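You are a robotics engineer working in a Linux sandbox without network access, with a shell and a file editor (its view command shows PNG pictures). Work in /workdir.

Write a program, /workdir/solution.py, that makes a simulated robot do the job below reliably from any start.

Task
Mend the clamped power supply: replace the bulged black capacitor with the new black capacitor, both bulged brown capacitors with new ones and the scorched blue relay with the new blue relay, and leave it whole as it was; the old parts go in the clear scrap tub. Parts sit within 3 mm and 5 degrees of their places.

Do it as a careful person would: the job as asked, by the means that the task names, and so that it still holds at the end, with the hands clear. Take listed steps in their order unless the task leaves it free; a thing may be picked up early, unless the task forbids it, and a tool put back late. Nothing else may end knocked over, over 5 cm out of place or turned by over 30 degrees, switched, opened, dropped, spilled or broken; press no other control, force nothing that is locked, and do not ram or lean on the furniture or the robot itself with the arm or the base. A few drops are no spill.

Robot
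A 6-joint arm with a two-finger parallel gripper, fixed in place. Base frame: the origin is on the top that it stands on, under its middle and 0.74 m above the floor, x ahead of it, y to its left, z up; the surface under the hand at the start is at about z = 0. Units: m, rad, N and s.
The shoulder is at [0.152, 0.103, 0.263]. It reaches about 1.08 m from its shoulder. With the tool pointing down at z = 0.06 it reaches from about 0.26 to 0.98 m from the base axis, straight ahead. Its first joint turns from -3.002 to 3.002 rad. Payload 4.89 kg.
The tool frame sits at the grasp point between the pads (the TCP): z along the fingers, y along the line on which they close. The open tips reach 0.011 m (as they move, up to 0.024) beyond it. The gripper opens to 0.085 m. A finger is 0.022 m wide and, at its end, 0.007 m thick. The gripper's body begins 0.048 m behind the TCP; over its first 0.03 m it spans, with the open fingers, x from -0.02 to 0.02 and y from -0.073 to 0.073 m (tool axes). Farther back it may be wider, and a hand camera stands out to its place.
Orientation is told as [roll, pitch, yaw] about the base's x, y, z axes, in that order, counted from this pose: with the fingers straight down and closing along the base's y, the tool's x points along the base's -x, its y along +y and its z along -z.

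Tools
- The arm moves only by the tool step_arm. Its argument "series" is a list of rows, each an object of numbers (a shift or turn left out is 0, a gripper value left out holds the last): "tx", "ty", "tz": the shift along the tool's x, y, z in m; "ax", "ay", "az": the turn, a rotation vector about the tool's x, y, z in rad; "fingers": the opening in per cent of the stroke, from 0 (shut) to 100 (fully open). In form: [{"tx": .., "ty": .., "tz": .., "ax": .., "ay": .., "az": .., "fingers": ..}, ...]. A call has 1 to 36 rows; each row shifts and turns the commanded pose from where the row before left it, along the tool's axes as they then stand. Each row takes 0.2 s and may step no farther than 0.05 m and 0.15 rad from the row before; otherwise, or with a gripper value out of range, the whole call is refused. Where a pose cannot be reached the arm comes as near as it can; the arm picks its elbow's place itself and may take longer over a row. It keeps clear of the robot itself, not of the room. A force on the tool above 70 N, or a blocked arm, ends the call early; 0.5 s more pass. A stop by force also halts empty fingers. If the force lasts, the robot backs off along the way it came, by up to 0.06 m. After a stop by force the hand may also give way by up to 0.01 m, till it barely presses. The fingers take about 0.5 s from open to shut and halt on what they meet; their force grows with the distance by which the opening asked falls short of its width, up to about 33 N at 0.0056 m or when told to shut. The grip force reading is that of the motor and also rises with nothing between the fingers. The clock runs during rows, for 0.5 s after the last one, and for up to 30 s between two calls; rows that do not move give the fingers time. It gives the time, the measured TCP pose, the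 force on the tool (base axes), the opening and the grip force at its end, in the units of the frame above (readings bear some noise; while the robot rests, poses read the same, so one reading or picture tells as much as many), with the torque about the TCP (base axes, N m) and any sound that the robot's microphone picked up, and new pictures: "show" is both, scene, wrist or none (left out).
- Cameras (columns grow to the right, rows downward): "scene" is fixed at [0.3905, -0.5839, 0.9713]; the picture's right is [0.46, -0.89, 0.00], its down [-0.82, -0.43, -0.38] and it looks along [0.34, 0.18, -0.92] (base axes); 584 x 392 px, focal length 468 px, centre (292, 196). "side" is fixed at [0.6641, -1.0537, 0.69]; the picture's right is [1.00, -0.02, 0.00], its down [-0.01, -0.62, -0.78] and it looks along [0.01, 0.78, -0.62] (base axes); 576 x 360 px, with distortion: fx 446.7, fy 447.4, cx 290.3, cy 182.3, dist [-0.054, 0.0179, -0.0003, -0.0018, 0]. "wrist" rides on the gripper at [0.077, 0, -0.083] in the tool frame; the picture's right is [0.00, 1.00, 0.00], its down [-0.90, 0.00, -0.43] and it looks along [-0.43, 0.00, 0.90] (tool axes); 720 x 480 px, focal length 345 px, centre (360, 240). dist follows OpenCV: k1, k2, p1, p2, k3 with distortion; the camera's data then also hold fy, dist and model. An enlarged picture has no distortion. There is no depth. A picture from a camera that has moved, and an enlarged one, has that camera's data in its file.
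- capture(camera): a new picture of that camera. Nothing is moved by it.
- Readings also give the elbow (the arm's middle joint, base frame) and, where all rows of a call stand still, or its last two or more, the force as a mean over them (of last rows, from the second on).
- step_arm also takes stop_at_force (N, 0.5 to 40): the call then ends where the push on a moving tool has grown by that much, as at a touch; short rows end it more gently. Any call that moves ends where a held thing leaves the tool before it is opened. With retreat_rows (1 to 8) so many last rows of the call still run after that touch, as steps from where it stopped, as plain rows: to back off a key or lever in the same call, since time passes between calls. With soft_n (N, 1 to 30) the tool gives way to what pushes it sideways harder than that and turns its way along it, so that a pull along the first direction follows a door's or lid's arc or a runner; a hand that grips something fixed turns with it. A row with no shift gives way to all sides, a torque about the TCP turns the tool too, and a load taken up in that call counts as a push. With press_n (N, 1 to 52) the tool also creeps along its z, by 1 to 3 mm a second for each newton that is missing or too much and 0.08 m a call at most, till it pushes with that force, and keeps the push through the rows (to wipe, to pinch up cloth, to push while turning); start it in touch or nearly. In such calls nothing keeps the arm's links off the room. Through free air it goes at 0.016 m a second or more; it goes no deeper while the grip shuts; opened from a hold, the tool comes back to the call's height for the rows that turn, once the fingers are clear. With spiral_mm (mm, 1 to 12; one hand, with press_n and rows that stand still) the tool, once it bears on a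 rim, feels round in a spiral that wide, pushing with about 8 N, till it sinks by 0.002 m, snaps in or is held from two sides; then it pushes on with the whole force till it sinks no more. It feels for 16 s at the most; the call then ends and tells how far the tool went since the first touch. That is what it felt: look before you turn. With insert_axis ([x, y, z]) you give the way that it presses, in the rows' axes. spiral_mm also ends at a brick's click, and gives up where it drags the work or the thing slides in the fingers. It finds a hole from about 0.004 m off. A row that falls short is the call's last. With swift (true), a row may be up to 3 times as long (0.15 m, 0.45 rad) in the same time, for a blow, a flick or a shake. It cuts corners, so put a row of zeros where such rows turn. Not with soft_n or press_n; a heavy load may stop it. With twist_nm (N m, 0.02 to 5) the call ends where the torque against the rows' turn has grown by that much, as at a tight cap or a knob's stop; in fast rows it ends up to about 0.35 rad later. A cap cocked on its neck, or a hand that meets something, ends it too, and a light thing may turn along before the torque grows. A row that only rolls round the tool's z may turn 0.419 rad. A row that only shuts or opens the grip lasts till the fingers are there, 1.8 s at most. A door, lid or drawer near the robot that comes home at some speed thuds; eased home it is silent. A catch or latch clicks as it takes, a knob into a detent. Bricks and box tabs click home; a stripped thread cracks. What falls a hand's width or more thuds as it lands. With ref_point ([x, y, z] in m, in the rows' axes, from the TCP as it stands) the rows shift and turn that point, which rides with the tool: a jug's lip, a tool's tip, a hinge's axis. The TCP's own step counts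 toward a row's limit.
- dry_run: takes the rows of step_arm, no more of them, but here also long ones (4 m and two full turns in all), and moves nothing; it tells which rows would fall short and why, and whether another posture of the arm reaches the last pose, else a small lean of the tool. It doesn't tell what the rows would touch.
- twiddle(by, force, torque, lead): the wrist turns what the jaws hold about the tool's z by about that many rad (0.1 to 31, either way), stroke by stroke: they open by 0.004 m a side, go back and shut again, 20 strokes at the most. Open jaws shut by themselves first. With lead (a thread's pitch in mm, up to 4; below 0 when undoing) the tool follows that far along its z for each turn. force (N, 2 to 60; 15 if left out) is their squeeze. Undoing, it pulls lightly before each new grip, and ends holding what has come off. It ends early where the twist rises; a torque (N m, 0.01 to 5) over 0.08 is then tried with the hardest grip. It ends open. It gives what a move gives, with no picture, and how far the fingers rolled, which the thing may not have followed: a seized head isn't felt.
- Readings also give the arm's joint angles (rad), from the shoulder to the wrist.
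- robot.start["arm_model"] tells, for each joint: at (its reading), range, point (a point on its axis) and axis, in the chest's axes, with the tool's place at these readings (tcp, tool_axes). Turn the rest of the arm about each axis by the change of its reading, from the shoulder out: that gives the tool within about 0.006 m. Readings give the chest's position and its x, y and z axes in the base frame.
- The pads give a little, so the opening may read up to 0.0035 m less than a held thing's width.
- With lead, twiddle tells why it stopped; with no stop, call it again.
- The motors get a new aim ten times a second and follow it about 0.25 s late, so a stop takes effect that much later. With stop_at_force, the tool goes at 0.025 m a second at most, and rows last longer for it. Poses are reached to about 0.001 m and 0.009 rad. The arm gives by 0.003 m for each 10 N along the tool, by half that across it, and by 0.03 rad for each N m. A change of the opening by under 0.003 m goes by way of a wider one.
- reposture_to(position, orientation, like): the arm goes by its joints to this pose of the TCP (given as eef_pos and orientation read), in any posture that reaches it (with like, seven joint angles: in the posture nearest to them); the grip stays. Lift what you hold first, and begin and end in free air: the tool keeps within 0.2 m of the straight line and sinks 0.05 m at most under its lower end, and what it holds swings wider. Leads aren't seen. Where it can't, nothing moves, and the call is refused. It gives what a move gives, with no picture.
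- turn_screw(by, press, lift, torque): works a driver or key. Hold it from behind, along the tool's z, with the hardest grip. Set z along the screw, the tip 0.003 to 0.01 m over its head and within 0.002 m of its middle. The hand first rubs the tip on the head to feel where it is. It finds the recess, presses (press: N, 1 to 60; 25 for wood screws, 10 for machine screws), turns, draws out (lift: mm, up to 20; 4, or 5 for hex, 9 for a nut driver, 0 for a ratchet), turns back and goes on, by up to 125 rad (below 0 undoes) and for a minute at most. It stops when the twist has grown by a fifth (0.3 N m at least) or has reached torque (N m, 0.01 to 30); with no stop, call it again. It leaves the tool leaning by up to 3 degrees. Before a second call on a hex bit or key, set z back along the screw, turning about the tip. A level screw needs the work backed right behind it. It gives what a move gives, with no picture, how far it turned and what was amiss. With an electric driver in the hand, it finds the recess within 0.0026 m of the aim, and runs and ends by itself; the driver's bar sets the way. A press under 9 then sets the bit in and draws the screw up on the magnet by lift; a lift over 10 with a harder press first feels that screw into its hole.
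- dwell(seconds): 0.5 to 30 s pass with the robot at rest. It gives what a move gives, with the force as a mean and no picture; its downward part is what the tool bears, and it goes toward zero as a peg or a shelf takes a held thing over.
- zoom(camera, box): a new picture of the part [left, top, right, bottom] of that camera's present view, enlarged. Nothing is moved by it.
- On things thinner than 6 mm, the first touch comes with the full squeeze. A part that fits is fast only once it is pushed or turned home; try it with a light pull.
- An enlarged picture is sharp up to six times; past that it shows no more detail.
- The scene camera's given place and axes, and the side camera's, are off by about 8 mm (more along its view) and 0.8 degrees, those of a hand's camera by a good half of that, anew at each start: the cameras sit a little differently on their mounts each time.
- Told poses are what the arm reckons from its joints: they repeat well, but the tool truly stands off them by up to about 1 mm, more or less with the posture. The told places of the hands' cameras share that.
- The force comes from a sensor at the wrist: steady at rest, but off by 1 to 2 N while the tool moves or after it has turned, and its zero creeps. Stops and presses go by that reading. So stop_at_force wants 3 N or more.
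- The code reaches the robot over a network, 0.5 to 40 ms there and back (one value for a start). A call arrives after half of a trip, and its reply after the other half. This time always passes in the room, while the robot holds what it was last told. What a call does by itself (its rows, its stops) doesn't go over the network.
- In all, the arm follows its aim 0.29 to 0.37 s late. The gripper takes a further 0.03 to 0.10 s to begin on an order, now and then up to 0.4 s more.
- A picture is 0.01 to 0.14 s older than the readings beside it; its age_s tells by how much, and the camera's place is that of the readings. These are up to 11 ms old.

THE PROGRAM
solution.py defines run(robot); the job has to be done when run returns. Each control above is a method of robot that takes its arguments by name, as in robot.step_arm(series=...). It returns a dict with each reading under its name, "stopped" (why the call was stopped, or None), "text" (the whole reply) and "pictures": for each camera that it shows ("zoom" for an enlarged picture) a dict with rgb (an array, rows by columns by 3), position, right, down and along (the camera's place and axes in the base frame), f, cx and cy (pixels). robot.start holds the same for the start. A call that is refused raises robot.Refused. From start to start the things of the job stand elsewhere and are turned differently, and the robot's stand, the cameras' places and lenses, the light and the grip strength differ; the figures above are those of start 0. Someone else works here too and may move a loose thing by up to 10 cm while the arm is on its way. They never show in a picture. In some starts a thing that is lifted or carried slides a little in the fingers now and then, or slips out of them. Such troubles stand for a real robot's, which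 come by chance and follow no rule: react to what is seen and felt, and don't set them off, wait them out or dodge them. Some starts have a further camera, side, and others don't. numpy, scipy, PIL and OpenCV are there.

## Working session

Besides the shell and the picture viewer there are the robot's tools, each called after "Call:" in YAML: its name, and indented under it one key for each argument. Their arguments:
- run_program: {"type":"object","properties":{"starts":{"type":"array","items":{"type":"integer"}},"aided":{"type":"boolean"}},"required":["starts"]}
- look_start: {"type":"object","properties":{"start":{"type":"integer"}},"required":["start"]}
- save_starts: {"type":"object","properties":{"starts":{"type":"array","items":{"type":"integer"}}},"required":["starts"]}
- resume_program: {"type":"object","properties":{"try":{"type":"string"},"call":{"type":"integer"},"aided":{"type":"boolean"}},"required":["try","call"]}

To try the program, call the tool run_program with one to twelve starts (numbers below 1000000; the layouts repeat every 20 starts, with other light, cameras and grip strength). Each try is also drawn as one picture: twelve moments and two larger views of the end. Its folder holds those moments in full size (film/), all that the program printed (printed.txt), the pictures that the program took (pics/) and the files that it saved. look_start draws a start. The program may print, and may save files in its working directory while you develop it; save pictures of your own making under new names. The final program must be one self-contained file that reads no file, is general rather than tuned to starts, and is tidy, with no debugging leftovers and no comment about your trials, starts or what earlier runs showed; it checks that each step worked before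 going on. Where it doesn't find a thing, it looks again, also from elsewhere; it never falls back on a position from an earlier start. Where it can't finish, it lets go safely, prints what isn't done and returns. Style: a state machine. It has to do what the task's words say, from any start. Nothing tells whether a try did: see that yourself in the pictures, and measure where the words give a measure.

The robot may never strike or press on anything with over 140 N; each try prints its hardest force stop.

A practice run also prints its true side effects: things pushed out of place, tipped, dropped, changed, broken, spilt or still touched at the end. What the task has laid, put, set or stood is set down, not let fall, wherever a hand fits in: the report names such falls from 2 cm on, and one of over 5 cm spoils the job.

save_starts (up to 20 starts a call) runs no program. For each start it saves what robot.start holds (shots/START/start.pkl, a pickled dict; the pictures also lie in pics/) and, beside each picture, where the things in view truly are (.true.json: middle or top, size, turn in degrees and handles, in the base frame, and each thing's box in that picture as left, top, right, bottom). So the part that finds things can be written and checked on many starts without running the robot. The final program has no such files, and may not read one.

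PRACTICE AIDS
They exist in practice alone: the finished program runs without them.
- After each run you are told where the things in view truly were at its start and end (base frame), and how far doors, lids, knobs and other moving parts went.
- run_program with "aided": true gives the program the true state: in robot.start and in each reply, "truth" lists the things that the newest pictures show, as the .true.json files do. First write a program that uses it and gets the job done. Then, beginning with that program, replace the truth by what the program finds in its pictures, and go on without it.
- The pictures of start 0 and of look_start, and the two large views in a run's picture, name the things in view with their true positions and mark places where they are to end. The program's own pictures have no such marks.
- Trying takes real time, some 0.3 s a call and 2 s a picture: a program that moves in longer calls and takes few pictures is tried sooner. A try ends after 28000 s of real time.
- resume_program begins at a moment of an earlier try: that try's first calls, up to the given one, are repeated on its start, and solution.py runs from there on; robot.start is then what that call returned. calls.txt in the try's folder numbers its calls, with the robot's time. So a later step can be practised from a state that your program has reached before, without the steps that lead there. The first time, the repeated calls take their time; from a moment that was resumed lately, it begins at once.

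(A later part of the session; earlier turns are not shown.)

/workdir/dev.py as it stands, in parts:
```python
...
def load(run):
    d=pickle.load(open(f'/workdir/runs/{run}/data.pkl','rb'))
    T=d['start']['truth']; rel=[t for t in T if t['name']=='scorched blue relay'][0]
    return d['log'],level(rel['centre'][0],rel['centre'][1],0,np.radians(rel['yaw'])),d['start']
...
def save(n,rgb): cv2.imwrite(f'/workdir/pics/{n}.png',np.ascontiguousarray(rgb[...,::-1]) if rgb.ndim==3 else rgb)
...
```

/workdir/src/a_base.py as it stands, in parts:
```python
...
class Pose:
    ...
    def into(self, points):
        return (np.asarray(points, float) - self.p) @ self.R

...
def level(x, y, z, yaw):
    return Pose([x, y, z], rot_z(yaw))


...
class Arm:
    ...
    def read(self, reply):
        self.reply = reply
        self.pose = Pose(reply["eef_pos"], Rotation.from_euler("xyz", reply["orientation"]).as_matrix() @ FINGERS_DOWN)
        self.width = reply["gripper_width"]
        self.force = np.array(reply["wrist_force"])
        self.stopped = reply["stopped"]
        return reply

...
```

```bash
cd /workdir; cat src/b_view.py; cat dev.py; cat src/x_collect.py; cat mont.py
```

```text
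# ---------------------------------------------------------------------------- pictures

class View:
    """A picture with the pose of its camera (x right, y down, z along the view)."""

    def __init__(self, picture, correction=Pose()):
        axes = np.array([picture["right"], picture["down"], picture["along"]], float).T
        u, _, vt = np.linalg.svd(axes)
        self.told = Pose(picture["position"], u @ vt)
        self.pose = self.told @ correction
        self.rgb = np.ascontiguousarray(picture["rgb"], np.uint8)
        self.f = np.array([picture["f"], picture.get("fy") or picture["f"]], float)
        self.centre = np.array([picture["cx"], picture["cy"]]) - 0.5
        self.size = np.array(self.rgb.shape[1::-1])
        self.mask = np.ones(self.rgb.shape[:2], np.float32)

    def pixels(self, points):
        q = self.pose.into(points)
        return q[..., :2] / np.maximum(q[..., 2:], 1e-4) * self.f + self.centre

    def rays(self, pixels):
        xy = (np.asarray(pixels, float) - self.centre) / self.f
        return np.concatenate([xy, np.ones_like(xy[..., :1])], -1) @ self.pose.R.T

    def on_level(self, pixels, z):
        rays = self.rays(pixels)
        return self.pose.p + rays * (z - self.pose.p[2]) / rays[..., 2:]

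    def sees(self, points):
        return sample(self.mask, self.pixels(points)) > 0.99

    def plan(self, frame, box, cell, image=None):
        """The picture as seen straight down on the plane of `frame`: columns along x, rows along y."""
        x, y = np.meshgrid(np.arange(box[0], box[2], cell), np.arange(box[1], box[3], cell))
        return sample(self.rgb if image is None else image, self.pixels(frame.out(np.dstack([x, y, 0 * x]))))


def sample(image, pixels):
    """Values of `image` at fractional pixels; zero outside."""
    flat = np.clip(pixels, -9, 9999).reshape(-1, 2).astype(np.float32)
    n = len(flat)
    padded = np.zeros((-(-n // 1024) * 1024, 2), np.float32)
    padded[:n] = flat
    values = cv2.remap(image, padded.reshape(-1, 1024, 2), None, cv2.INTER_LINEAR)
    return values.reshape((-1,) + image.shape[2:])[:n].reshape(pixels.shape[:-1] + image.shape[2:])
import pickle, glob, time, sys, json
import numpy as np, cv2
DEBUG={}
BOARD_Z=0.030
for f in sorted(glob.glob('/workdir/src/[a-w]_*.py')): exec(compile(open(f).read(),f,'exec'))
def load(run):
    d=pickle.load(open(f'/workdir/runs/{run}/data.pkl','rb'))
    T=d['start']['truth']; rel=[t for t in T if t['name']=='scorched blue relay'][0]
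    return d['log'],level(rel['centre'][0],rel['centre'][1],0,np.radians(rel['yaw'])),d['start']
def fmask(v):
    m=np.ones((480,720),np.float32)
    for s in (1,-1):
        cv2.fillPoly(m,[np.array([(360-s*x,y) for x,y in [(112,290),(170,290),(290,410),(370,410),(370,490),(160,490),(110,370)]],np.int32)],0)
    v.mask=m; return v
def save(n,rgb): cv2.imwrite(f'/workdir/pics/{n}.png',np.ascontiguousarray(rgb[...,::-1]) if rgb.ndim==3 else rgb)
np.set_printoptions(suppress=True,linewidth=160,precision=4)

import pickle, time
def run(robot):
    arm=Arm(robot); kin=arm.kinematics
    T=robot.start['truth']
    mount=arm.pose.inv()@View(robot.start['pictures']['wrist']).told
    rel=[t for t in T if t['name']=='scorched blue relay'][0]
    S=level(rel['centre'][0],rel['centre'][1],0,np.radians(rel['yaw']))
    log=[]
    def rec(tag,o,cam):
        log.append(dict(tag=tag,pic=o['pictures'][cam],eef=arm.reply['eef_pos'],ori=arm.reply['orientation'],w=arm.width,truth=o.get('truth')))
    def aim(P,yaw,lean,dist,up=0.12):
        R=hand_axes(yaw,lean); ray=R@mount.R@unit(np.array([0,-up,1.]))
        return Pose(P-dist*ray-R@mount.p,R)
    def goto(g,**kw):
        if not kin.reaches(g): print('unreach',g.p); return False
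        arm.move(g,rest=2,**kw)
        if arm.stopped: print(arm.stopped[:60])
        return True
    def zoom(tag,P,m=0.012):
        u=View(robot.start['pictures']['wrist']); u.pose=arm.pose@mount
        px=u.pixels((np.array(P).reshape(-1,1,3)+m*np.r_[np.eye(3),-np.eye(3)]).reshape(-1,3))
        lo=np.maximum(px.min(0),0); hi=np.minimum(px.max(0),[720,480])
        rec(tag,robot.zoom(camera='wrist',box=[int(x) for x in (*lo,*hi)]),'zoom')
    def fixed(cam,P,m):
        u=View(robot.start['pictures'][cam])
        px=u.pixels((np.array(P).reshape(-1,1,3)+m*np.r_[np.eye(3),-np.eye(3)]).reshape(-1,3))
        lo=np.maximum(px.min(0),0); hi=np.minimum(px.max(0),u.size)
        rec('hand',robot.zoom(camera=cam,box=[int(x) for x in (*lo,*hi)]),'zoom')
    arm.move(arm.pose.at_height(0.25))
    LAB=S.out([[-0.055,-0.014,0.03],[0.08,-0.015,0.03],[0.08,0.056,0.03],[0.045,0.056,0.03]])
    def cal(tag):
        for dy,lean,dist,y in [(0,-0.2,0.24,-0.01),(0,-0.65,0.2,-0.01),(-1.3,-0.45,0.22,0),(0,0.15,0.26,-0.01),(1.4,0.1,0.22,0),(2.6,-0.2,0.3,0),(1.4,-0.3,0.17,0)]:
            if goto(aim(S.out([0.012,y,0.03]),S.yaw+dy,lean,dist)): zoom(tag,LAB)
    cal('cal')
    tub=np.array([t for t in T if t['name']=='tub'][0]['top'])
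    R=hand_axes(S.yaw)
    k=0
    for t in T:
        if not t['name'].startswith(('bulged','scorched')): continue
        c=np.array(t['centre']); w=t['size'][1]; g=Pose([c[0],c[1],t['foot_top_z'][1]-0.001],R)
        goto(g.at_height(0.11),width=w+0.014); goto(g.at_height(0.11)); goto(g,stop_at_force=6); arm.grip(0); arm.shift([0,0,0.012]); goto(g.at_height(0.12))
        d=Pose(tub+S.R@[[-0.03,-0.02,0],[-0.03,0.02,0],[0.02,-0.02,0],[0.02,0.02,0]][k],R); k+=1
        goto(d.at_height(0.12)); goto(d.at_height(0.055)); goto(d.at_height(0.02),stop_at_force=4); arm.grip(w+0.01); goto(d.at_height(0.12))
    arm.grip(0.085)
    cal('empty')
    for x,y in [(-0.055,0.01),(0,0),(0.047,0.004),(0.08,0.004)]:
        P=S.out([x,y,0.03]); goto(Pose(P,R).at_height(0.11)); zoom('foot',P,0.025)
    goto(aim(S.out([0.01,0.0,0.02]),S.yaw+1.57,0.5,0.3)); rec('wide',robot.capture(camera='wrist'),'wrist')
    goto(aim(tub,S.yaw+1.57,0.3,0.27)); rec('wide',robot.capture(camera='wrist'),'wrist')
    for t in T:
        if not t['name'].startswith('new') or 'block' in t['name']: continue
        c=np.array(t['centre']); w=t['size'][1]; y=np.radians(t['yaw']); top=np.r_[c[:2],t['foot_top_z'][1]]
        if abs(wrap(y-kin.bearing(c)))>2.9: y+=0.4
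        g=Pose(top-0.001*UP,hand_axes(y))
        arm.move(arm.pose.at_height(0.14))
        if t['tilt'] or not goto(g.at_height(0.10),width=0.06): continue
        zoom('above '+t['name'],c,0.028); log[-1]['thing']=t
        goto(aim(top,y,-0.45,0.13,0)); zoom('top '+t['name'],top,0.022); log[-1]['thing']=t
        goto(g.at_height(0.10),width=w+0.014); goto(g.at_height(0.10)); goto(g,stop_at_force=6); arm.grip(0); goto(g.at_height(0.11))
        h=Pose(S.out([[-0.055,0.01,0],[0.047,0.004,0],[0,0,0]][[0.03,0.022,0.016].index(w)]),R)
        goto(h.at_height(0.11)); goto(h.at_height(top[2]+0.04)); zoom('hand '+t['name'],[arm.pose.p,arm.pose.p-0.03*UP],0.02); log[-1]['thing']=t
        goto(h.at_height(0.11)); goto(g.at_height(0.11)); goto(g.at_height(top[2]+0.01)); goto(g.at_height(top[2]-0.01),stop_at_force=4); arm.grip(w+0.014); goto(g.at_height(0.10))
    g=Pose(S.out([0.1,-0.15,0.15]),hand_axes(0.0))
    goto(g.at_height(0.15),width=0.03); fixed('side',g.p+0.1*UP,0.16)
    goto(Pose(g.p,hand_axes(1.57))); fixed('side',g.p+0.1*UP,0.16)
    pickle.dump(dict(log=log,start={k:v for k,v in robot.start.items()}),open('data.pkl','wb'))
import sys, cv2, numpy as np
out=sys.argv[1]; cols=int(sys.argv[2]); w=int(sys.argv[3]); fs=sys.argv[4:]
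ims=[]
for f in fs:
    i=cv2.imread(f); h=w*2//3
    s=min(w/i.shape[1],h/i.shape[0]); i=cv2.resize(i,None,fx=s,fy=s,interpolation=cv2.INTER_AREA if s<1 else cv2.INTER_CUBIC)
    c=np.zeros((h,w,3),np.uint8); c[:i.shape[0],:i.shape[1]]=i[:h,:w]
    cv2.putText(c,'/'.join(f.split('/')[-3::2])[-40:],(3,14),0,0.45,(0,255,255),1); ims.append(c)
while len(ims)%cols: ims.append(ims[0]*0)
cv2.imwrite(out,np.vstack([np.hstack(ims[i:i+cols]) for i in range(0,len(ims),cols)]))
```

View /workdir/start0/pics/000_scene.png

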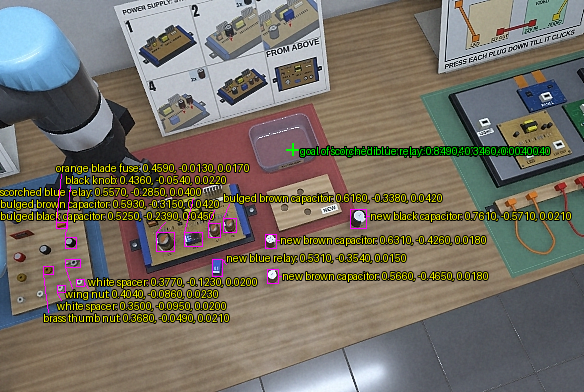

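```bash
cd /workdir; ls shots/0 shots/0/pics pics | head -80; python - <<'E'
import pickle
d=pickle.load(open('shots/3/start.pkl','rb'))
print(d.keys())
import json,glob
print(open(glob.glob('shots/3/pics/*scene*.true.json')[0]).read()[:3000])
E
python mont.py pics/m1.png 4 480 $(for i in $(seq 0 19); do ls shots/$i/pics/*scene.png; done)
```

```text
pics:
a.png
b.png
m_scene_0.png
m_scene_1.png
m_scene_2.png
m_scene_3.png
m_wrist_0.png
m_wrist_1.png
m_wrist_2.png
m_wrist_3.png

shots/0:
pics
start.pkl

shots/0/pics:
000_scene.json
000_scene.png
000_scene.true.json
000_side.json
000_side.png
000_side.true.json
000_wrist.json
000_wrist.png
000_wrist.true.json
dict_keys(['stopped', 'text', 'time_s', 'eef_pos', 'orientation', 'wrist_force', 'ft_torque', 'gripper_width', 'grasp_force', 'joint angles', 'elbow', 'chest position', 'chest axes', 'pictures', 'arm_model'])
{"time_s": 0.0, "things": [{"name": "new black capacitor", "centre": [0.388, -0.204, 0.015], "size": [0.03, 0.03, 0.041], "yaw": -80.0, "tilt": 90, "foot_top_z": [-0.003, 0.032], "box": [213, 158, 235, 173]}, {"name": "new brown capacitor", "centre": [0.793, -0.358, 0.018], "size": [0.022, 0.022, 0.036], "yaw": 141.0, "tilt": 0, "foot_top_z": [0.0, 0.036], "box": [415, 255, 431, 269]}, {"name": "new brown capacitor", "centre": [0.483, -0.376, 0.018], "size": [0.022, 0.022, 0.036], "yaw": 82.0, "tilt": 0, "foot_top_z": [0.0, 0.036], "box": [253, 247, 266, 261]}, {"name": "new blue relay", "centre": [0.422, -0.279, 0.015], "size": [0.03, 0.016, 0.029], "yaw": -101.0, "tilt": 0, "foot_top_z": [0.0, 0.029], "box": [229, 193, 242, 212]}, {"name": "bulged black capacitor", "centre": [0.419, -0.133, 0.045], "size": [0.03, 0.03, 0.041], "yaw": -45.0, "tilt": 0, "foot_top_z": [0.024, 0.065], "box": [234, 118, 251, 138]},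 {"name": "bulged brown capacitor", "centre": [0.487, -0.209, 0.042], "size": [0.022, 0.022, 0.036], "yaw": -45.0, "tilt": 0, "foot_top_z": [0.024, 0.06], "box": [265, 160, 277, 175]}, {"name": "bulged brown capacitor", "centre": [0.51, -0.232, 0.042], "size": [0.022, 0.022, 0.036], "yaw": -45.0, "tilt": 0, "foot_top_z": [0.024, 0.06], "box": [276, 173, 288, 188]}, {"name": "scorched blue relay", "centre": [0.45, -0.179, 0.04], "size": [0.03, 0.016, 0.029], "yaw": -45.0, "tilt": 0, "foot_top_z": [0.025, 0.054], "box": [247, 142, 263, 162]}, {"name": "tub", "top": [0.743, -0.24, 0.004], "size": [0.126, 0.096], "yaw": -45.0}, {"name": "new parts block", "centre": [0.64, -0.343, 0.007], "size": [0.144, 0.096, 0.014], "yaw": -45.0, "tilt": 0, "foot_top_z": [0.0, 0.014], "box": [300, 203, 386, 292]}]}
```

View /workdir/pics/m1.png

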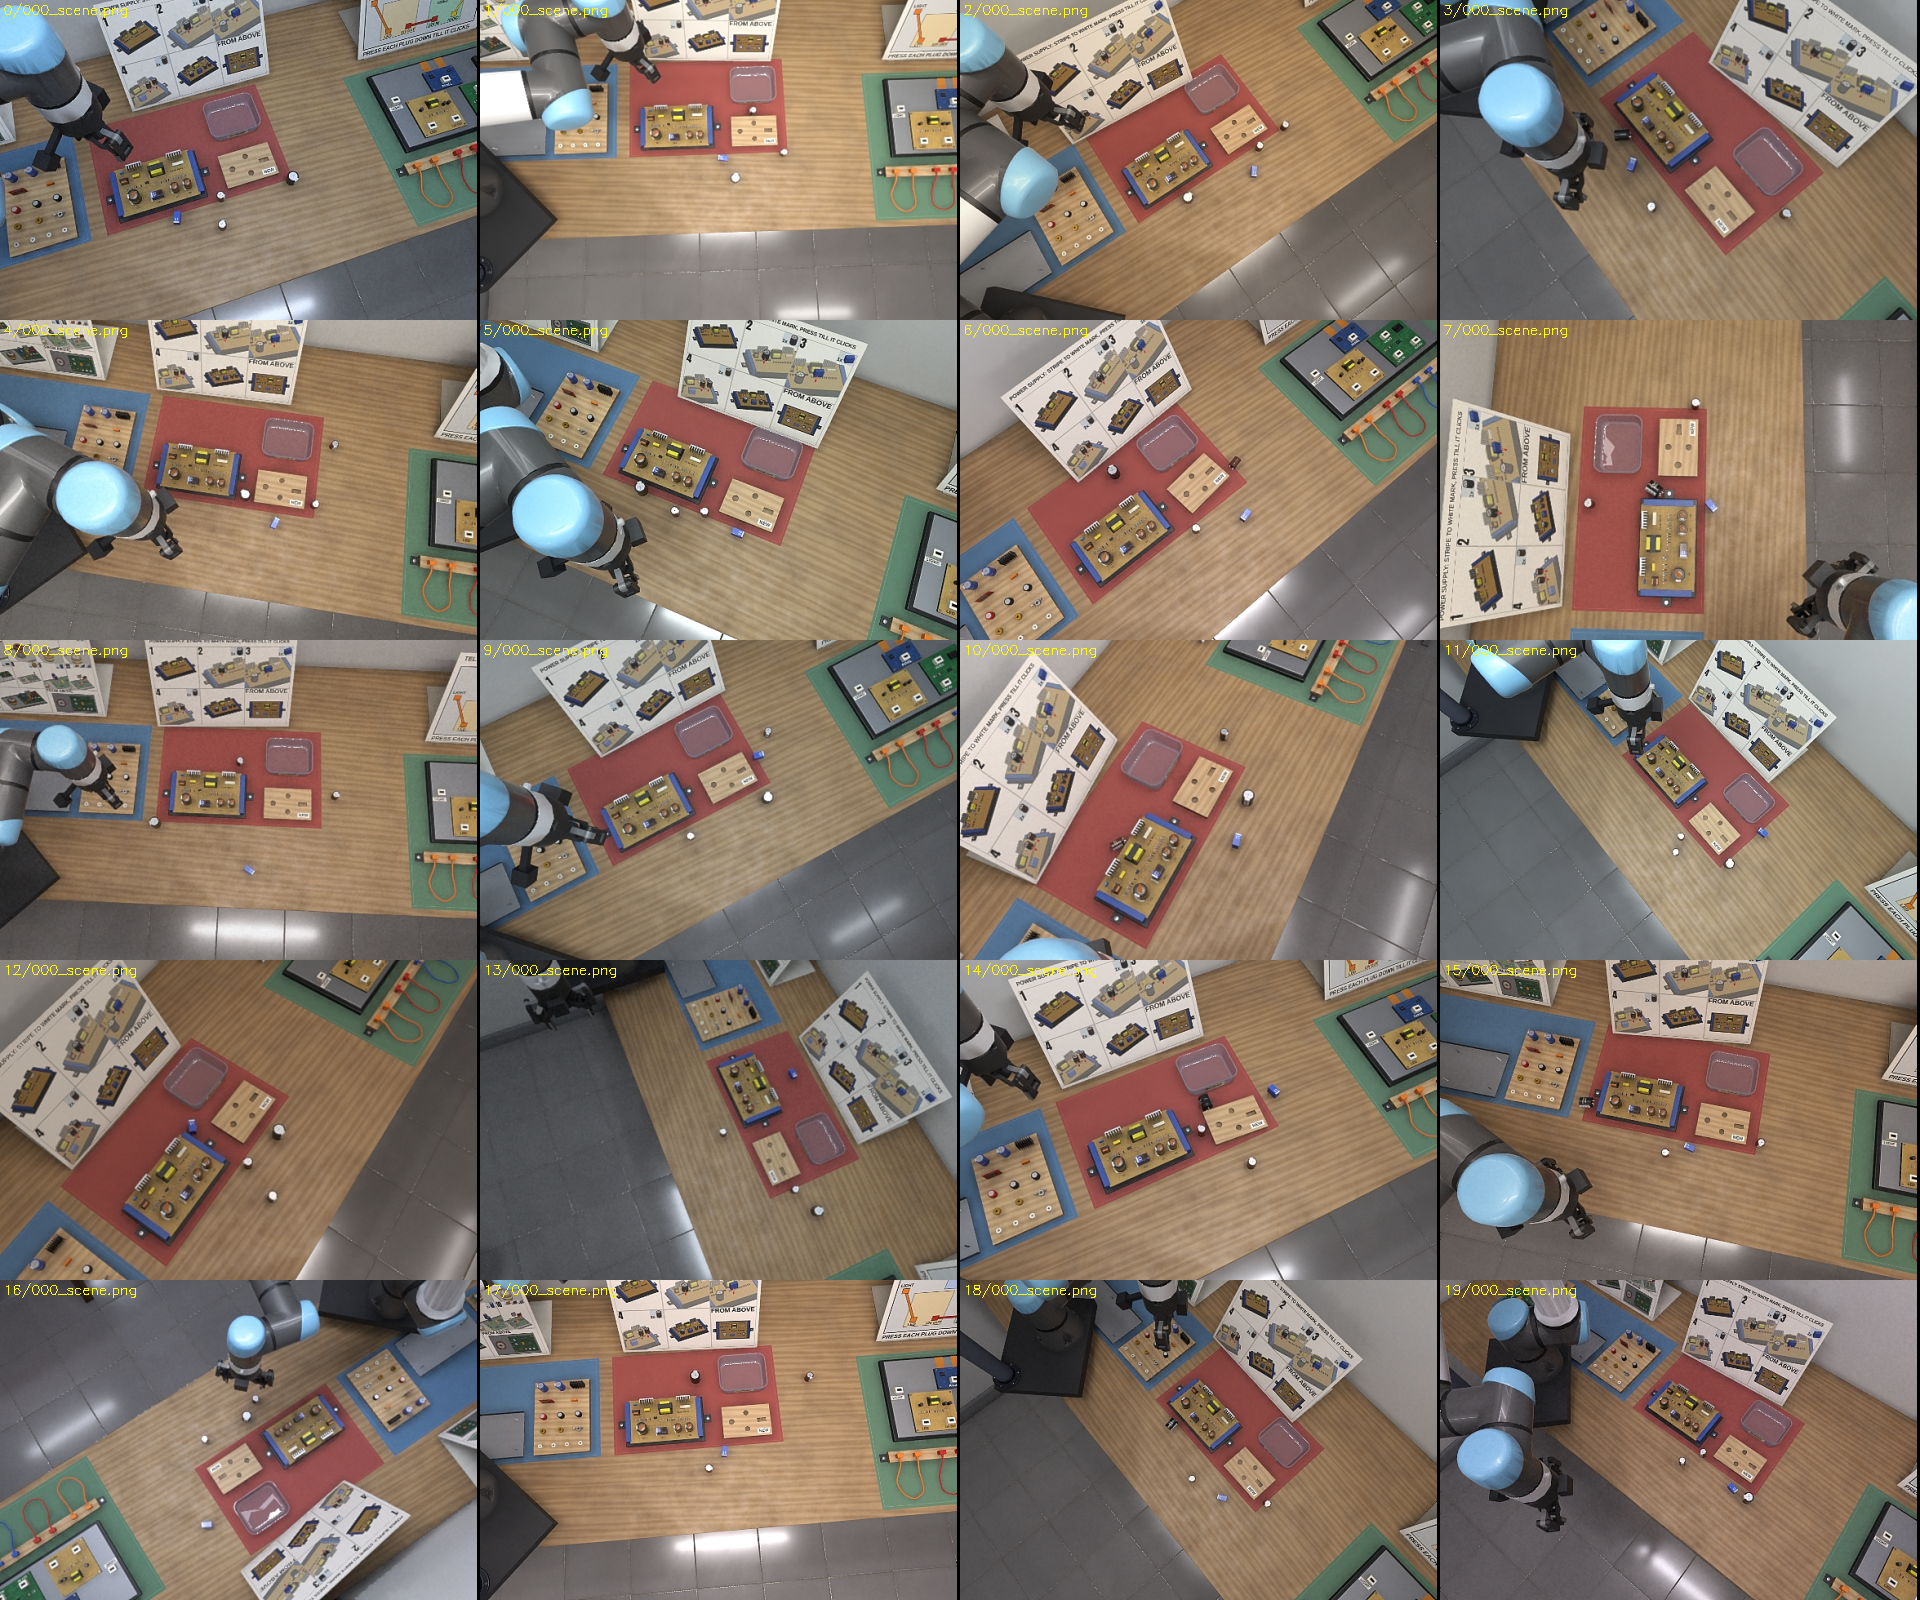

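```bash
cd /workdir; for f in t4.py t5.py t6.py t7.py; do echo "## $f"; cat $f; done; cat src/c_calib.py | head -5
```

```text
## t4.py
from dev import *
log,S,st=load('007_start39')
for l in log[16:]:
    p=l['pic']; print(l['tag'],l['eef'],l['w'],p['rgb'].shape,p['f'],p['cx'],p['cy'],[(t['centre'],t['tilt']) for t in (l['truth'] or []) if t['name']=='new brown capacitor'])
## t5.py
from dev import *
log,S,st=load('007_start39')
L=[l for l in log if l['tag'] in('empty','foot')]
V=[View(l['pic']) for l in L]
plane=S.shifted(0.03*UP)
# holes: dark blobs ringed by bright
def holes(v):
    box,cell=(-0.08,-0.02,0.10,0.035),0.0001
    im=v.plan(plane,box,cell).astype(np.float32); g=im[...,2]/(im[...,0]+20)*0+im.mean(2)
    k=np.hypot(*np.mgrid[-22:23,-22:23]); K=(k<9)/(k<9).sum()-((k>14)&(k<19))/((k>14)&(k<19)).sum()
    r=-cv2.filter2D(np.log(g+10),-1,K.astype(np.float32)); out=[]
    for y,x in zip(*np.nonzero((r==cv2.dilate(r,np.ones((31,31))))&(r>0.75))):
        if min(x,y)<25 or y>g.shape[0]-25 or x>g.shape[1]-25: continue
        c=np.array([x,y],float)
        for it in range(5):
            p=cv2.getRectSubPix(g,(45,45),tuple(c)); 
            ring=p[(k>14)&(k<19)]
            w=np.clip(np.median(ring)*0.8-p,0,None)*(k<16); c+=[(w*np.mgrid[-22:23,-22:23][1]).sum()/w.sum(),(w*np.mgrid[-22:23,-22:23][0]).sum()/w.sum()]
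        if np.isfinite(c).all() and ring.std()<0.2*ring.mean(): out.append(c*cell+box[:2])
    return np.array(out)
H=[holes(v) for v in V]
print([len(h) for h in H]); ref=np.array([(-60,7),(-60,13),(-50,10),(-10,-5),(-10,5),(6,0),(12,0),(42,.7),(42,7.3),(52,4),(75,.7),(75,7.3),(85,4)])*0.001
obs=[]
for i,h in enumerate(H):
    # best shift
    c=[(np.sum(np.linalg.norm(h[:,None]+(r-q)-ref,axis=2).min(1)<0.0012)-np.linalg.norm(r-q)*10,r-q) for q in h for r in ref if np.linalg.norm(r-q)<0.012]
    sh=max(c,key=lambda t:t[0])[1]
    for q in h:
        d=np.linalg.norm(q+sh-ref,axis=1)
        if d.min()<0.0015: obs.append((i,d.argmin(),V[i].pixels(plane.out([*q,0]))))
pickle.dump((obs,ref),open('/tmp/obs.pkl','wb'))
M0=Pose([0.077,0,-0.083],np.array([[0,-0.9026,-0.4306],[1,0,0],[0,-0.4306,0.9026]])); u,_,vt=np.linalg.svd(M0.R); M0.R=u@vt
told=[v.told for v in V]
eef=[Pose(l['eef'],Rotation.from_euler('xyz',l['ori']).as_matrix()@FINGERS_DOWN)@M0 for l in L]
mix=[Pose(np.array(l['eef'])+t.R@M0.R.T@M0.p,t.R) for l,t in zip(L,told)]
n=len(ref); N=len(V)
def err(x,P,free=False):
    pts=plane.out(np.c_[ref+x[7:7+2*n].reshape(n,2),np.full(n,x[6])])
    for i,v in enumerate(V):
        v.pose=P[i].nudged(x)
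        if free: v.pose=v.pose.nudged(x[7+2*n+6*i:])
    return np.concatenate([(V[i].pixels(pts[k])-px)/V[i].f*200 for i,k,px in obs])
for nm,P in (('told',told),('eef',eef),('mix',mix)):
    x=least_squares(err,np.zeros(7+2*n),args=(P,),x_scale=0.001).x; e=err(x,P).reshape(-1,2)
    print(nm,e.std().round(3),(x[:7]*1000).round(2),[e[[o[0]==i for o in obs]].mean(0).round(2).tolist() for i in range(N)])
x=least_squares(lambda x:np.r_[err(x,told,True)/0.03,x[7+2*n:]*np.tile([1/0.0002]*3+[1/0.001]*3,N)],np.zeros(7+2*n+6*N),x_scale=0.001).x
print('free',err(x,told,True).std(),(x[:7]*1000).round(2)); print((x[7+2*n:].reshape(N,6)*1000).round(2)); print(((ref+x[7:7+2*n].reshape(n,2))*1000).round(2).tolist())
pickle.dump((x[:7],[v.pose for v in V]),open('/tmp/cal39.pkl','wb'))
## t6.py
from dev import *
log,S,st=load('007_start39')
x,poses=pickle.load(open('/tmp/cal39.pkl','rb'))
corr=Pose().nudged(x)
meas=np.array([[-60.19, 5.86], [-60.17, 12.45], [-50.14, 9.13], [42.04, -0.16], [42.06, 6.44], [52.06, 3.12], [75.0, -0.24], [75.02, 6.35], [85.0, 3.03]])/1000
mod=np.array([(cx+a,cy+b) for cx,cy in ((-55,10),(47,4),(80,4)) for a,b in ((-5,-3.3),(-5,3.3),(5,0))])/1000
r=least_squares(lambda q:(level(q[0],q[1],0,q[2]).out(np.c_[mod,0*mod[:,0]])[:,:2]-meas).ravel(),np.zeros(3),x_scale=1e-3); print(r.x*1000,r.fun.std()*1000)
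S=S@level(r.x[0],r.x[1],x[6],r.x[2])
pickle.dump((S.p,S.R,x),open('/tmp/S39.pkl','wb'))
def gridim(v,S,z,box,cell,st):
    im=v.plan(S.shifted(z*UP),box,cell).copy()[::-1].copy(); H=im.shape[0]
    for X in np.arange(np.ceil(box[0]/st),box[2]/st)*st:
        u=int(round((X-box[0])/cell)); im[::4,min(u,im.shape[1]-1)]=(0,255,255); cv2.putText(im,'%d'%round(X*1000),(u+1,10),0,0.35,(255,255,255))
    for Y in np.arange(np.ceil(box[1]/st),box[3]/st)*st:
        w=H-1-int(round((Y-box[1])/cell)); im[w,::4]=(0,255,255); cv2.putText(im,'%d'%round(Y*1000),(1,w-1),0,0.35,(255,255,255))
    return im
v=View([l for l in log if l['tag']=='empty'][2]['pic'],corr)
a=gridim(v,S,0.03,(-0.08,-0.03,0.10,0.065),0.00012,0.01)
log3,S3,_=load('006_start3'); c3=Pose().nudged(np.array([-0.88,-1.57,-4.85,-7.79,-2.22,-0.96])/1000)
V=[fmask(View(l['pic'],c3)) for l in log3 if l['tag']=='survey']
box=(-0.25,-0.2,0.5,0.36); cell=0.0007
num=0;den=1e-6
ims=[]
for v in V:
    X,Y=np.meshgrid(np.arange(box[0],box[2],cell),np.arange(box[1],box[3],cell)); c=S3.into(v.pose.p)
    w=v.plan(S3,box,cell,v.mask)*np.exp(-((X-c[0])**2+(Y-c[1])**2)/0.06**2).astype(np.float64); num=num+w[...,None]*v.plan(S3,box,cell); den=den*1+w if not np.isscalar(den) else w+1e-300
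class F: 
    def plan(s,*a): return (num/den[...,None]).astype(np.uint8)
b=gridim(F(),S3,0,box,cell,0.05)
save('a',a); save('b',b)
## t7.py
from dev import *
log,S,st=load('007_start39')
p,R,x=pickle.load(open('/tmp/S39.pkl','rb')); S=Pose(p,R); corr=Pose().nudged(x)
print([t for t in st['truth'] if t['name'] in('leaflet','new parts block','clear scrap tub')], S.p)
def gridim(v,F,box,cell,st,gain=1):
    im=np.clip(v.plan(F,box,cell)[::-1]*float(gain),0,255).astype(np.uint8); H=im.shape[0]
    for X in np.arange(np.ceil(box[0]/st),box[2]/st)*st:
        u=int(round((X-box[0])/cell)); im[::4,min(u,im.shape[1]-1)]=(0,255,0); cv2.putText(im,'%d'%round(X*1000),(u+1,10),0,0.35,(255,255,0))
    for Y in np.arange(np.ceil(box[1]/st),box[3]/st)*st:
        w=H-1-int(round((Y-box[1])/cell)); im[w,::4]=(0,255,0); cv2.putText(im,'%d'%round(Y*1000),(1,w-1),0,0.35,(255,255,0))
    return im
def get(tag,k=0): 
    l=[l for l in log if l['tag']==tag][k]; return View(l['pic'],corr),l
ims=[];ims2=[]
for tag,k,R_ in (('top new black capacitor',0,0.015),('top new brown capacitor',1,0.011),('top new blue relay',0,0.015)):
    v,l=get(tag,k); t=l['thing']; F=level(*t['centre'][:2],t['foot_top_z'][1]+S.p[2],np.radians(t['yaw']))
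    ims.append(gridim(v,F,(-0.018,-0.018,0.018,0.018),0.00007,0.005)[:510,:510])
    v,l=get(tag.replace('top','above'),k)
    side=F@Pose([-R_,0,0],np.array([[0,-1,0],[0,0,1],[-1,0,0.]]).T)
    ims2.append(gridim(v,side,(-0.018,-0.036,0.018,0.0001),0.00007,0.005,1.5)[:510,:510])
save('a',np.vstack([np.hstack(ims),np.hstack(ims2)]))
ims=[]
for k in (0,1):
    v,l=get('hand',k); v.pose=v.told; T=Pose(l['eef'],Rotation.from_euler('xyz',l['ori']).as_matrix()@FINGERS_DOWN)
    ims.append(gridim(v,Pose(T.p,np.array([[1,0,0],[0,0,1],[0,-1,0.]]).T),(-0.14,-0.05,0.11,0.2),0.0004,0.02,1.8))
save('b',np.hstack(ims))


# ---------------------------------------------------------------------------- the hand camera's mount

def matched_features(views, station):
```

```bash
cd /workdir; cat > t8.py <<'E'
exec(open('dev.py').read())
for s in range(20):
    T={}
    for f in glob.glob(f'shots/{s}/pics/*.true.json'):
        for t in json.load(open(f))['things']:
            T[(t['name'],tuple(t.get('centre',t.get('top'))))]=t
    T=list(T.values())
    rel=[t for t in T if t['name']=='scorched blue relay'][0]
    S=level(*rel['centre'][:2],0,np.radians(rel['yaw']))
    st=pickle.load(open(f'shots/{s}/start.pkl','rb'))
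    out=f"{s:2d} S=({S.p[0]*1e3:.0f},{S.p[1]*1e3:.0f},{rel['yaw']:.0f}) base@{np.round(S.into([0.06,0,0])[:2]*1e3)} eef@{np.round(S.into(st['eef_pos'])*1e3)} "
    for t in T:
        if t['name'].startswith('new') and 'block' not in t['name']:
            q=S.into(t['centre'])*1e3
            out+=f" {t['name'].split()[1][:3]}({q[0]:.0f},{q[1]:.0f},{(t['yaw']-rel['yaw']+180)%360-180:.0f}{',L' if t['tilt'] else ''} r{np.hypot(t['centre'][0]-0.06,t['centre'][1]):.2f})"
    print(out)
E
python t8.py
```

```text
 0 S=(557,-285,-45) base@[-553. -150.] eef@[-44.  12. 352.]  bla(346,-58,112 r0.90) bro(134,-121,-122 r0.69) bro(152,-47,149 r0.71) blu(30,-67,70 r0.59)
 1 S=(557,-285,-45) base@[-553. -150.] eef@[-54. 127. 268.]  bla(183,-132,-102 r0.74) bro(248,80,5 r0.83) bro(337,-57,1 r0.90) blu(147,-68,-9 r0.70)
 2 S=(521,-249,-45) base@[-502. -150.] eef@[-148.  155.  346.]  bla(7,-74,-161 r0.51) bro(367,-53,-103 r0.87) bro(266,-64,-107 r0.77) blu(209,-115,52 r0.71)
 3 S=(450,-179,-45) base@[-402. -149.] eef@[  95. -176.  318.]  bla(-26,-62,-35,L r0.39) bro(369,116,-174 r0.82) bro(163,-116,127 r0.57) blu(51,-91,-56 r0.46)
 4 S=(486,-214,-45) base@[-453. -150.] eef@[   6. -153.  362.]  bla(151,-17,-37 r0.62) bro(388,170,95 r0.90) bro(350,-15,-104 r0.81) blu(245,-83,-109 r0.70)
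 5 S=(450,-179,-45) base@[-402. -149.] eef@[  84. -229.  323.]  bla(-28,-52,-54 r0.39) bro(76,-75,-175 r0.48) bro(147,-48,17 r0.56) blu(244,-64,179 r0.65)
 6 S=(486,-214,-45) base@[-453. -150.] eef@[-246.  282.  273.]  bla(88,190,-110 r0.64) bro(164,-68,127 r0.62) bro(360,9,105,L r0.83) blu(287,-120,14 r0.74)
 7 S=(557,-285,-45) base@[-553. -150.] eef@[ -48. -216.  329.]  bla(143,72,-33,L r0.73) bro(104,230,165 r0.76) bro(359,-22,73 r0.92) blu(106,-65,41 r0.66)
 8 S=(592,-320,-45) base@[-602. -150.] eef@[-225.  -35.  279.]  bla(-146,-60,24 r0.46) bro(393,48,159 r1.02) bro(100,145,122 r0.76) blu(140,-190,147 r0.74)
 9 S=(521,-249,-45) base@[-502. -150.] eef@[-79.  -4. 368.]  bla(320,-88,-113 r0.82) bro(81,-82,154 r0.59) bro(415,80,51 r0.95) blu(359,32,167 r0.88)
10 S=(592,-320,-45) base@[-602. -150.] eef@[-218. -102.  342.]  bla(266,-96,12 r0.87) bro(406,38,73 r1.03) bro(24,126,61,L r0.68) blu(156,-120,-169 r0.76)
11 S=(556,-285,-45) base@[-552. -149.] eef@[ -6. -26. 351.]  bla(363,-25,-49 r0.92) bro(228,-127,111 r0.78) bro(202,-82,28 r0.76) blu(361,123,9 r0.95)
12 S=(592,-320,-45) base@[-602. -150.] eef@[-178. -385.  296.]  bla(247,-86,80 r0.85) bro(105,-159,67 r0.71) bro(140,-69,-47 r0.75) blu(141,93,-137 r0.78)
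13 S=(645,192,0) base@[-585. -192.] eef@[-217. -372.  333.]  bla(440,56,-97 r1.05) bro(113,-102,59 r0.70) bro(359,24,-73 r0.97) blu(15,194,-177 r0.71)
14 S=(521,-249,-45) base@[-502. -150.] eef@[-178.  155.  283.]  bla(209,83,-5,L r0.75) bro(163,13,-69 r0.69) bro(237,-115,-97 r0.74) blu(386,37,104 r0.91)
15 S=(592,-320,-45) base@[-602. -150.] eef@[ -17. -261.  328.]  bla(-144,2,100,L r0.48) bro(108,-100,-172 r0.71) bro(360,-21,77 r0.97) blu(170,-70,-12 r0.78)
16 S=(486,-214,-45) base@[-453. -150.] eef@[ 119. -128.  266.]  bla(129,-96,-130 r0.58) bro(74,-129,-89 r0.53) bro(278,-108,-115 r0.73) blu(414,114,149 r0.91)
17 S=(521,-249,-45) base@[-502. -150.] eef@[-204.  340.  332.]  bla(107,165,-103 r0.69) bro(453,138,107 r1.00) bro(127,-117,163 r0.63) blu(177,-71,81 r0.68)
18 S=(521,-249,-45) base@[-502. -150.] eef@[-134.   39.  341.]  bla(-40,-65,-170,L r0.47) bro(146,-136,64 r0.65) bro(356,-8,97 r0.87) blu(252,-103,34 r0.76)
19 S=(486,-214,-45) base@[-453. -150.] eef@[   6. -412.  279.]  bla(339,-79,35 r0.80) bro(147,-45,91 r0.61) bro(112,-108,132 r0.57) blu(286,-81,167 r0.74)
```

```bash
cd /workdir; python t6.py
```

```text
[-0.0387 -0.8792 -0.5325] 0.07179447217035914
```

View /workdir/pics/a.png

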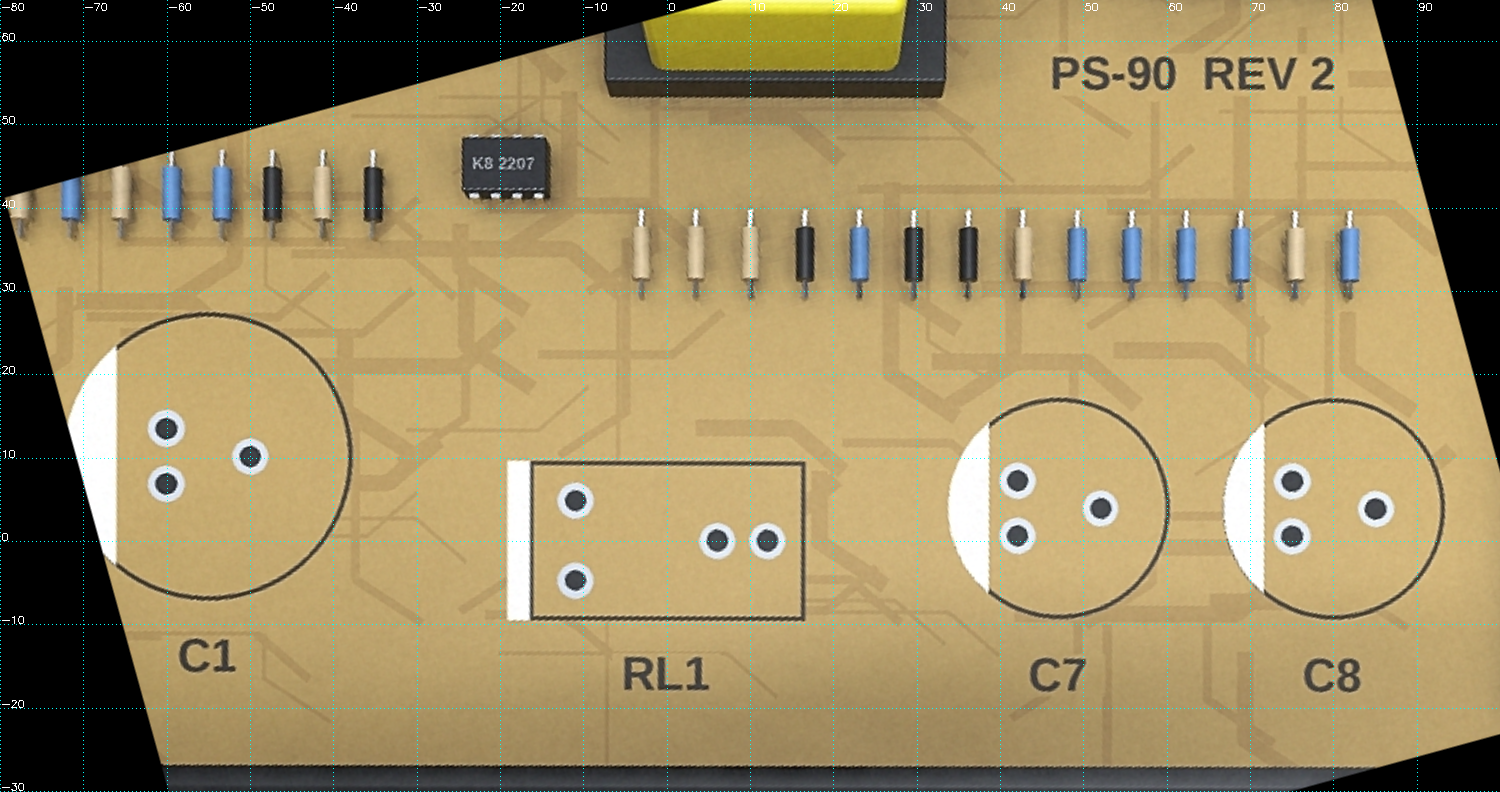

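View /workdir/pics/b.png

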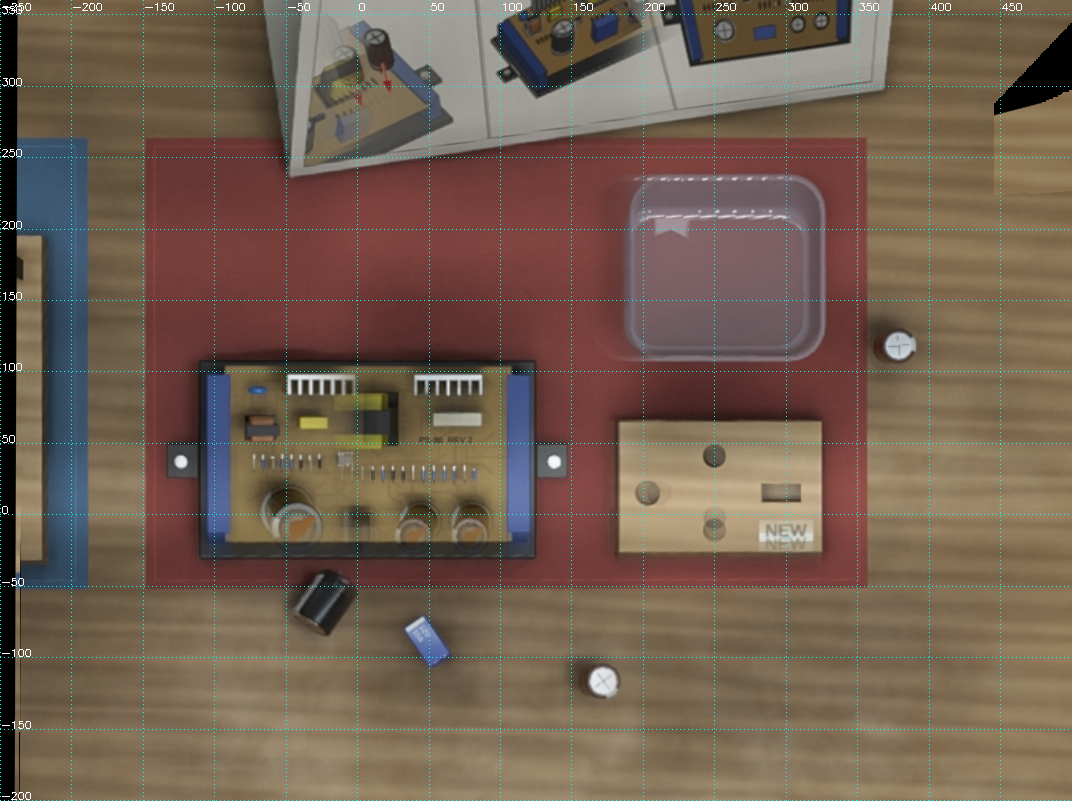

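```bash
cd /workdir; cat > t8.py <<'E'
from dev import *
log,S,st=load('007_start39'); log3,S3,st3=load('006_start3')
ims=[]
for l in log3+log:
    if l['tag'].split()[0] in('near','above','top','hand','wide'):
        im=cv2.resize(l['pic']['rgb'],(384,256),interpolation=cv2.INTER_AREA); cv2.putText(im,l['tag'],(3,14),0,0.45,(255,255,0)); ims.append(im)
print(len(ims))
while len(ims)%5: ims.append(ims[0]*0)
save('a',np.vstack([np.hstack(ims[i:i+5]) for i in range(0,len(ims),5)]))
for s in range(20):
    T=json.load(open(f'shots/{s}/pics/000_scene.true.json'))['things']
    rel=[t for t in T if t['name']=='scorched blue relay'][0]
    S=level(*rel['centre'][:2],0,np.radians(rel['yaw']))
    print(s,[(t['name'][:8],np.round(S.into(t.get('centre',t.get('top')))[:2]*1e3).tolist(),t['yaw']-rel['yaw']) for t in T if t['name'].startswith(('bulged','tub','new parts','leaf'))], json.load(open(f'shots/{s}/pics/000_scene.json')).get('dist'))
E
python t8.py
```

```text
28
0 [('bulged b', [-55.0, 10.0], 0.0), ('bulged b', [47.0, 4.0], 0.0), ('bulged b', [79.0, 4.0], 0.0), ('tub', [250.0, 163.0], 0.0)] None
1 [('bulged b', [-55.0, 10.0], 0.0), ('bulged b', [47.0, 4.0], 0.0), ('bulged b', [79.0, 4.0], 0.0), ('tub', [250.0, 163.0], 0.0), ('leaflet', [112.0, 359.0], -3.0)] None
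2 [('bulged b', [-55.0, 10.0], 0.0), ('bulged b', [47.0, 4.0], 0.0), ('bulged b', [81.0, 4.0], 0.0), ('tub', [250.0, 163.0], 0.0), ('leaflet', [23.0, 343.0], -3.0)] None
3 [('bulged b', [-54.0, 11.0], 0.0), ('bulged b', [47.0, 5.0], 0.0), ('bulged b', [80.0, 5.0], 0.0), ('tub', [250.0, 164.0], 0.0), ('new part', [250.0, 18.0], 0.0)] None
4 [('bulged b', [-55.0, 10.0], 0.0), ('bulged b', [47.0, 4.0], 0.0), ('bulged b', [80.0, 4.0], 0.0), ('tub', [250.0, 163.0], 0.0)] None
5 [('bulged b', [-54.0, 11.0], 0.0), ('bulged b', [47.0, 5.0], 0.0), ('bulged b', [80.0, 5.0], 0.0), ('tub', [250.0, 164.0], 0.0), ('new part', [250.0, 18.0], 0.0)] None
6 [('bulged b', [-55.0, 10.0], 0.0), ('bulged b', [47.0, 4.0], 0.0), ('bulged b', [80.0, 4.0], 0.0), ('tub', [250.0, 163.0], 0.0)] None
7 [('bulged b', [-55.0, 10.0], 0.0), ('bulged b', [47.0, 4.0], 0.0), ('bulged b', [79.0, 4.0], 0.0), ('tub', [250.0, 163.0], 0.0)] None
8 [('bulged b', [-55.0, 10.0], 0.0), ('bulged b', [47.0, 4.0], 0.0), ('bulged b', [80.0, 4.0], 0.0), ('tub', [250.0, 163.0], 0.0)] None
9 [('bulged b', [-55.0, 10.0], 0.0), ('bulged b', [47.0, 4.0], 0.0), ('bulged b', [81.0, 4.0], 0.0), ('tub', [250.0, 163.0], 0.0)] None
10 [('bulged b', [-55.0, 10.0], 0.0), ('bulged b', [47.0, 4.0], 0.0), ('bulged b', [80.0, 4.0], 0.0), ('tub', [250.0, 163.0], 0.0)] None
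11 [('bulged b', [-54.0, 11.0], 0.0), ('bulged b', [47.0, 5.0], 0.0), ('bulged b', [81.0, 4.0], 0.0), ('tub', [250.0, 164.0], 0.0), ('new part', [250.0, 18.0], 0.0)] None
12 [('bulged b', [-55.0, 10.0], 0.0), ('bulged b', [47.0, 4.0], 0.0), ('bulged b', [80.0, 4.0], 0.0), ('tub', [250.0, 163.0], 0.0)] None
13 [('bulged b', [-55.0, 10.0], 0.0), ('bulged b', [47.0, 4.0], 0.0), ('bulged b', [80.0, 4.0], 0.0), ('tub', [250.0, 163.0], 0.0)] None
14 [('bulged b', [-55.0, 10.0], 0.0), ('bulged b', [47.0, 4.0], 0.0), ('bulged b', [81.0, 4.0], 0.0), ('tub', [251.0, 168.0], -2.0)] None
15 [('bulged b', [-55.0, 10.0], 0.0), ('bulged b', [47.0, 4.0], 0.0), ('bulged b', [80.0, 4.0], 0.0), ('tub', [250.0, 163.0], 0.0)] None
16 [('bulged b', [-55.0, 10.0], 0.0), ('bulged b', [47.0, 4.0], 0.0), ('bulged b', [80.0, 4.0], 0.0), ('tub', [250.0, 163.0], 0.0), ('new part', [250.0, 18.0], 0.0)] None
17 [('bulged b', [-55.0, 10.0], 0.0), ('bulged b', [47.0, 4.0], 0.0), ('bulged b', [81.0, 4.0], 0.0), ('tub', [250.0, 163.0], 0.0), ('leaflet', [102.0, 362.0], -2.0)] None
18 [('bulged b', [-55.0, 10.0], 0.0), ('bulged b', [47.0, 4.0], 0.0), ('bulged b', [81.0, 4.0], 0.0), ('tub', [250.0, 163.0], 0.0)] None
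19 [('bulged b', [-55.0, 10.0], 0.0), ('bulged b', [47.0, 4.0], 0.0), ('bulged b', [80.0, 4.0], 0.0), ('tub', [250.0, 163.0], 0.0)] None
```

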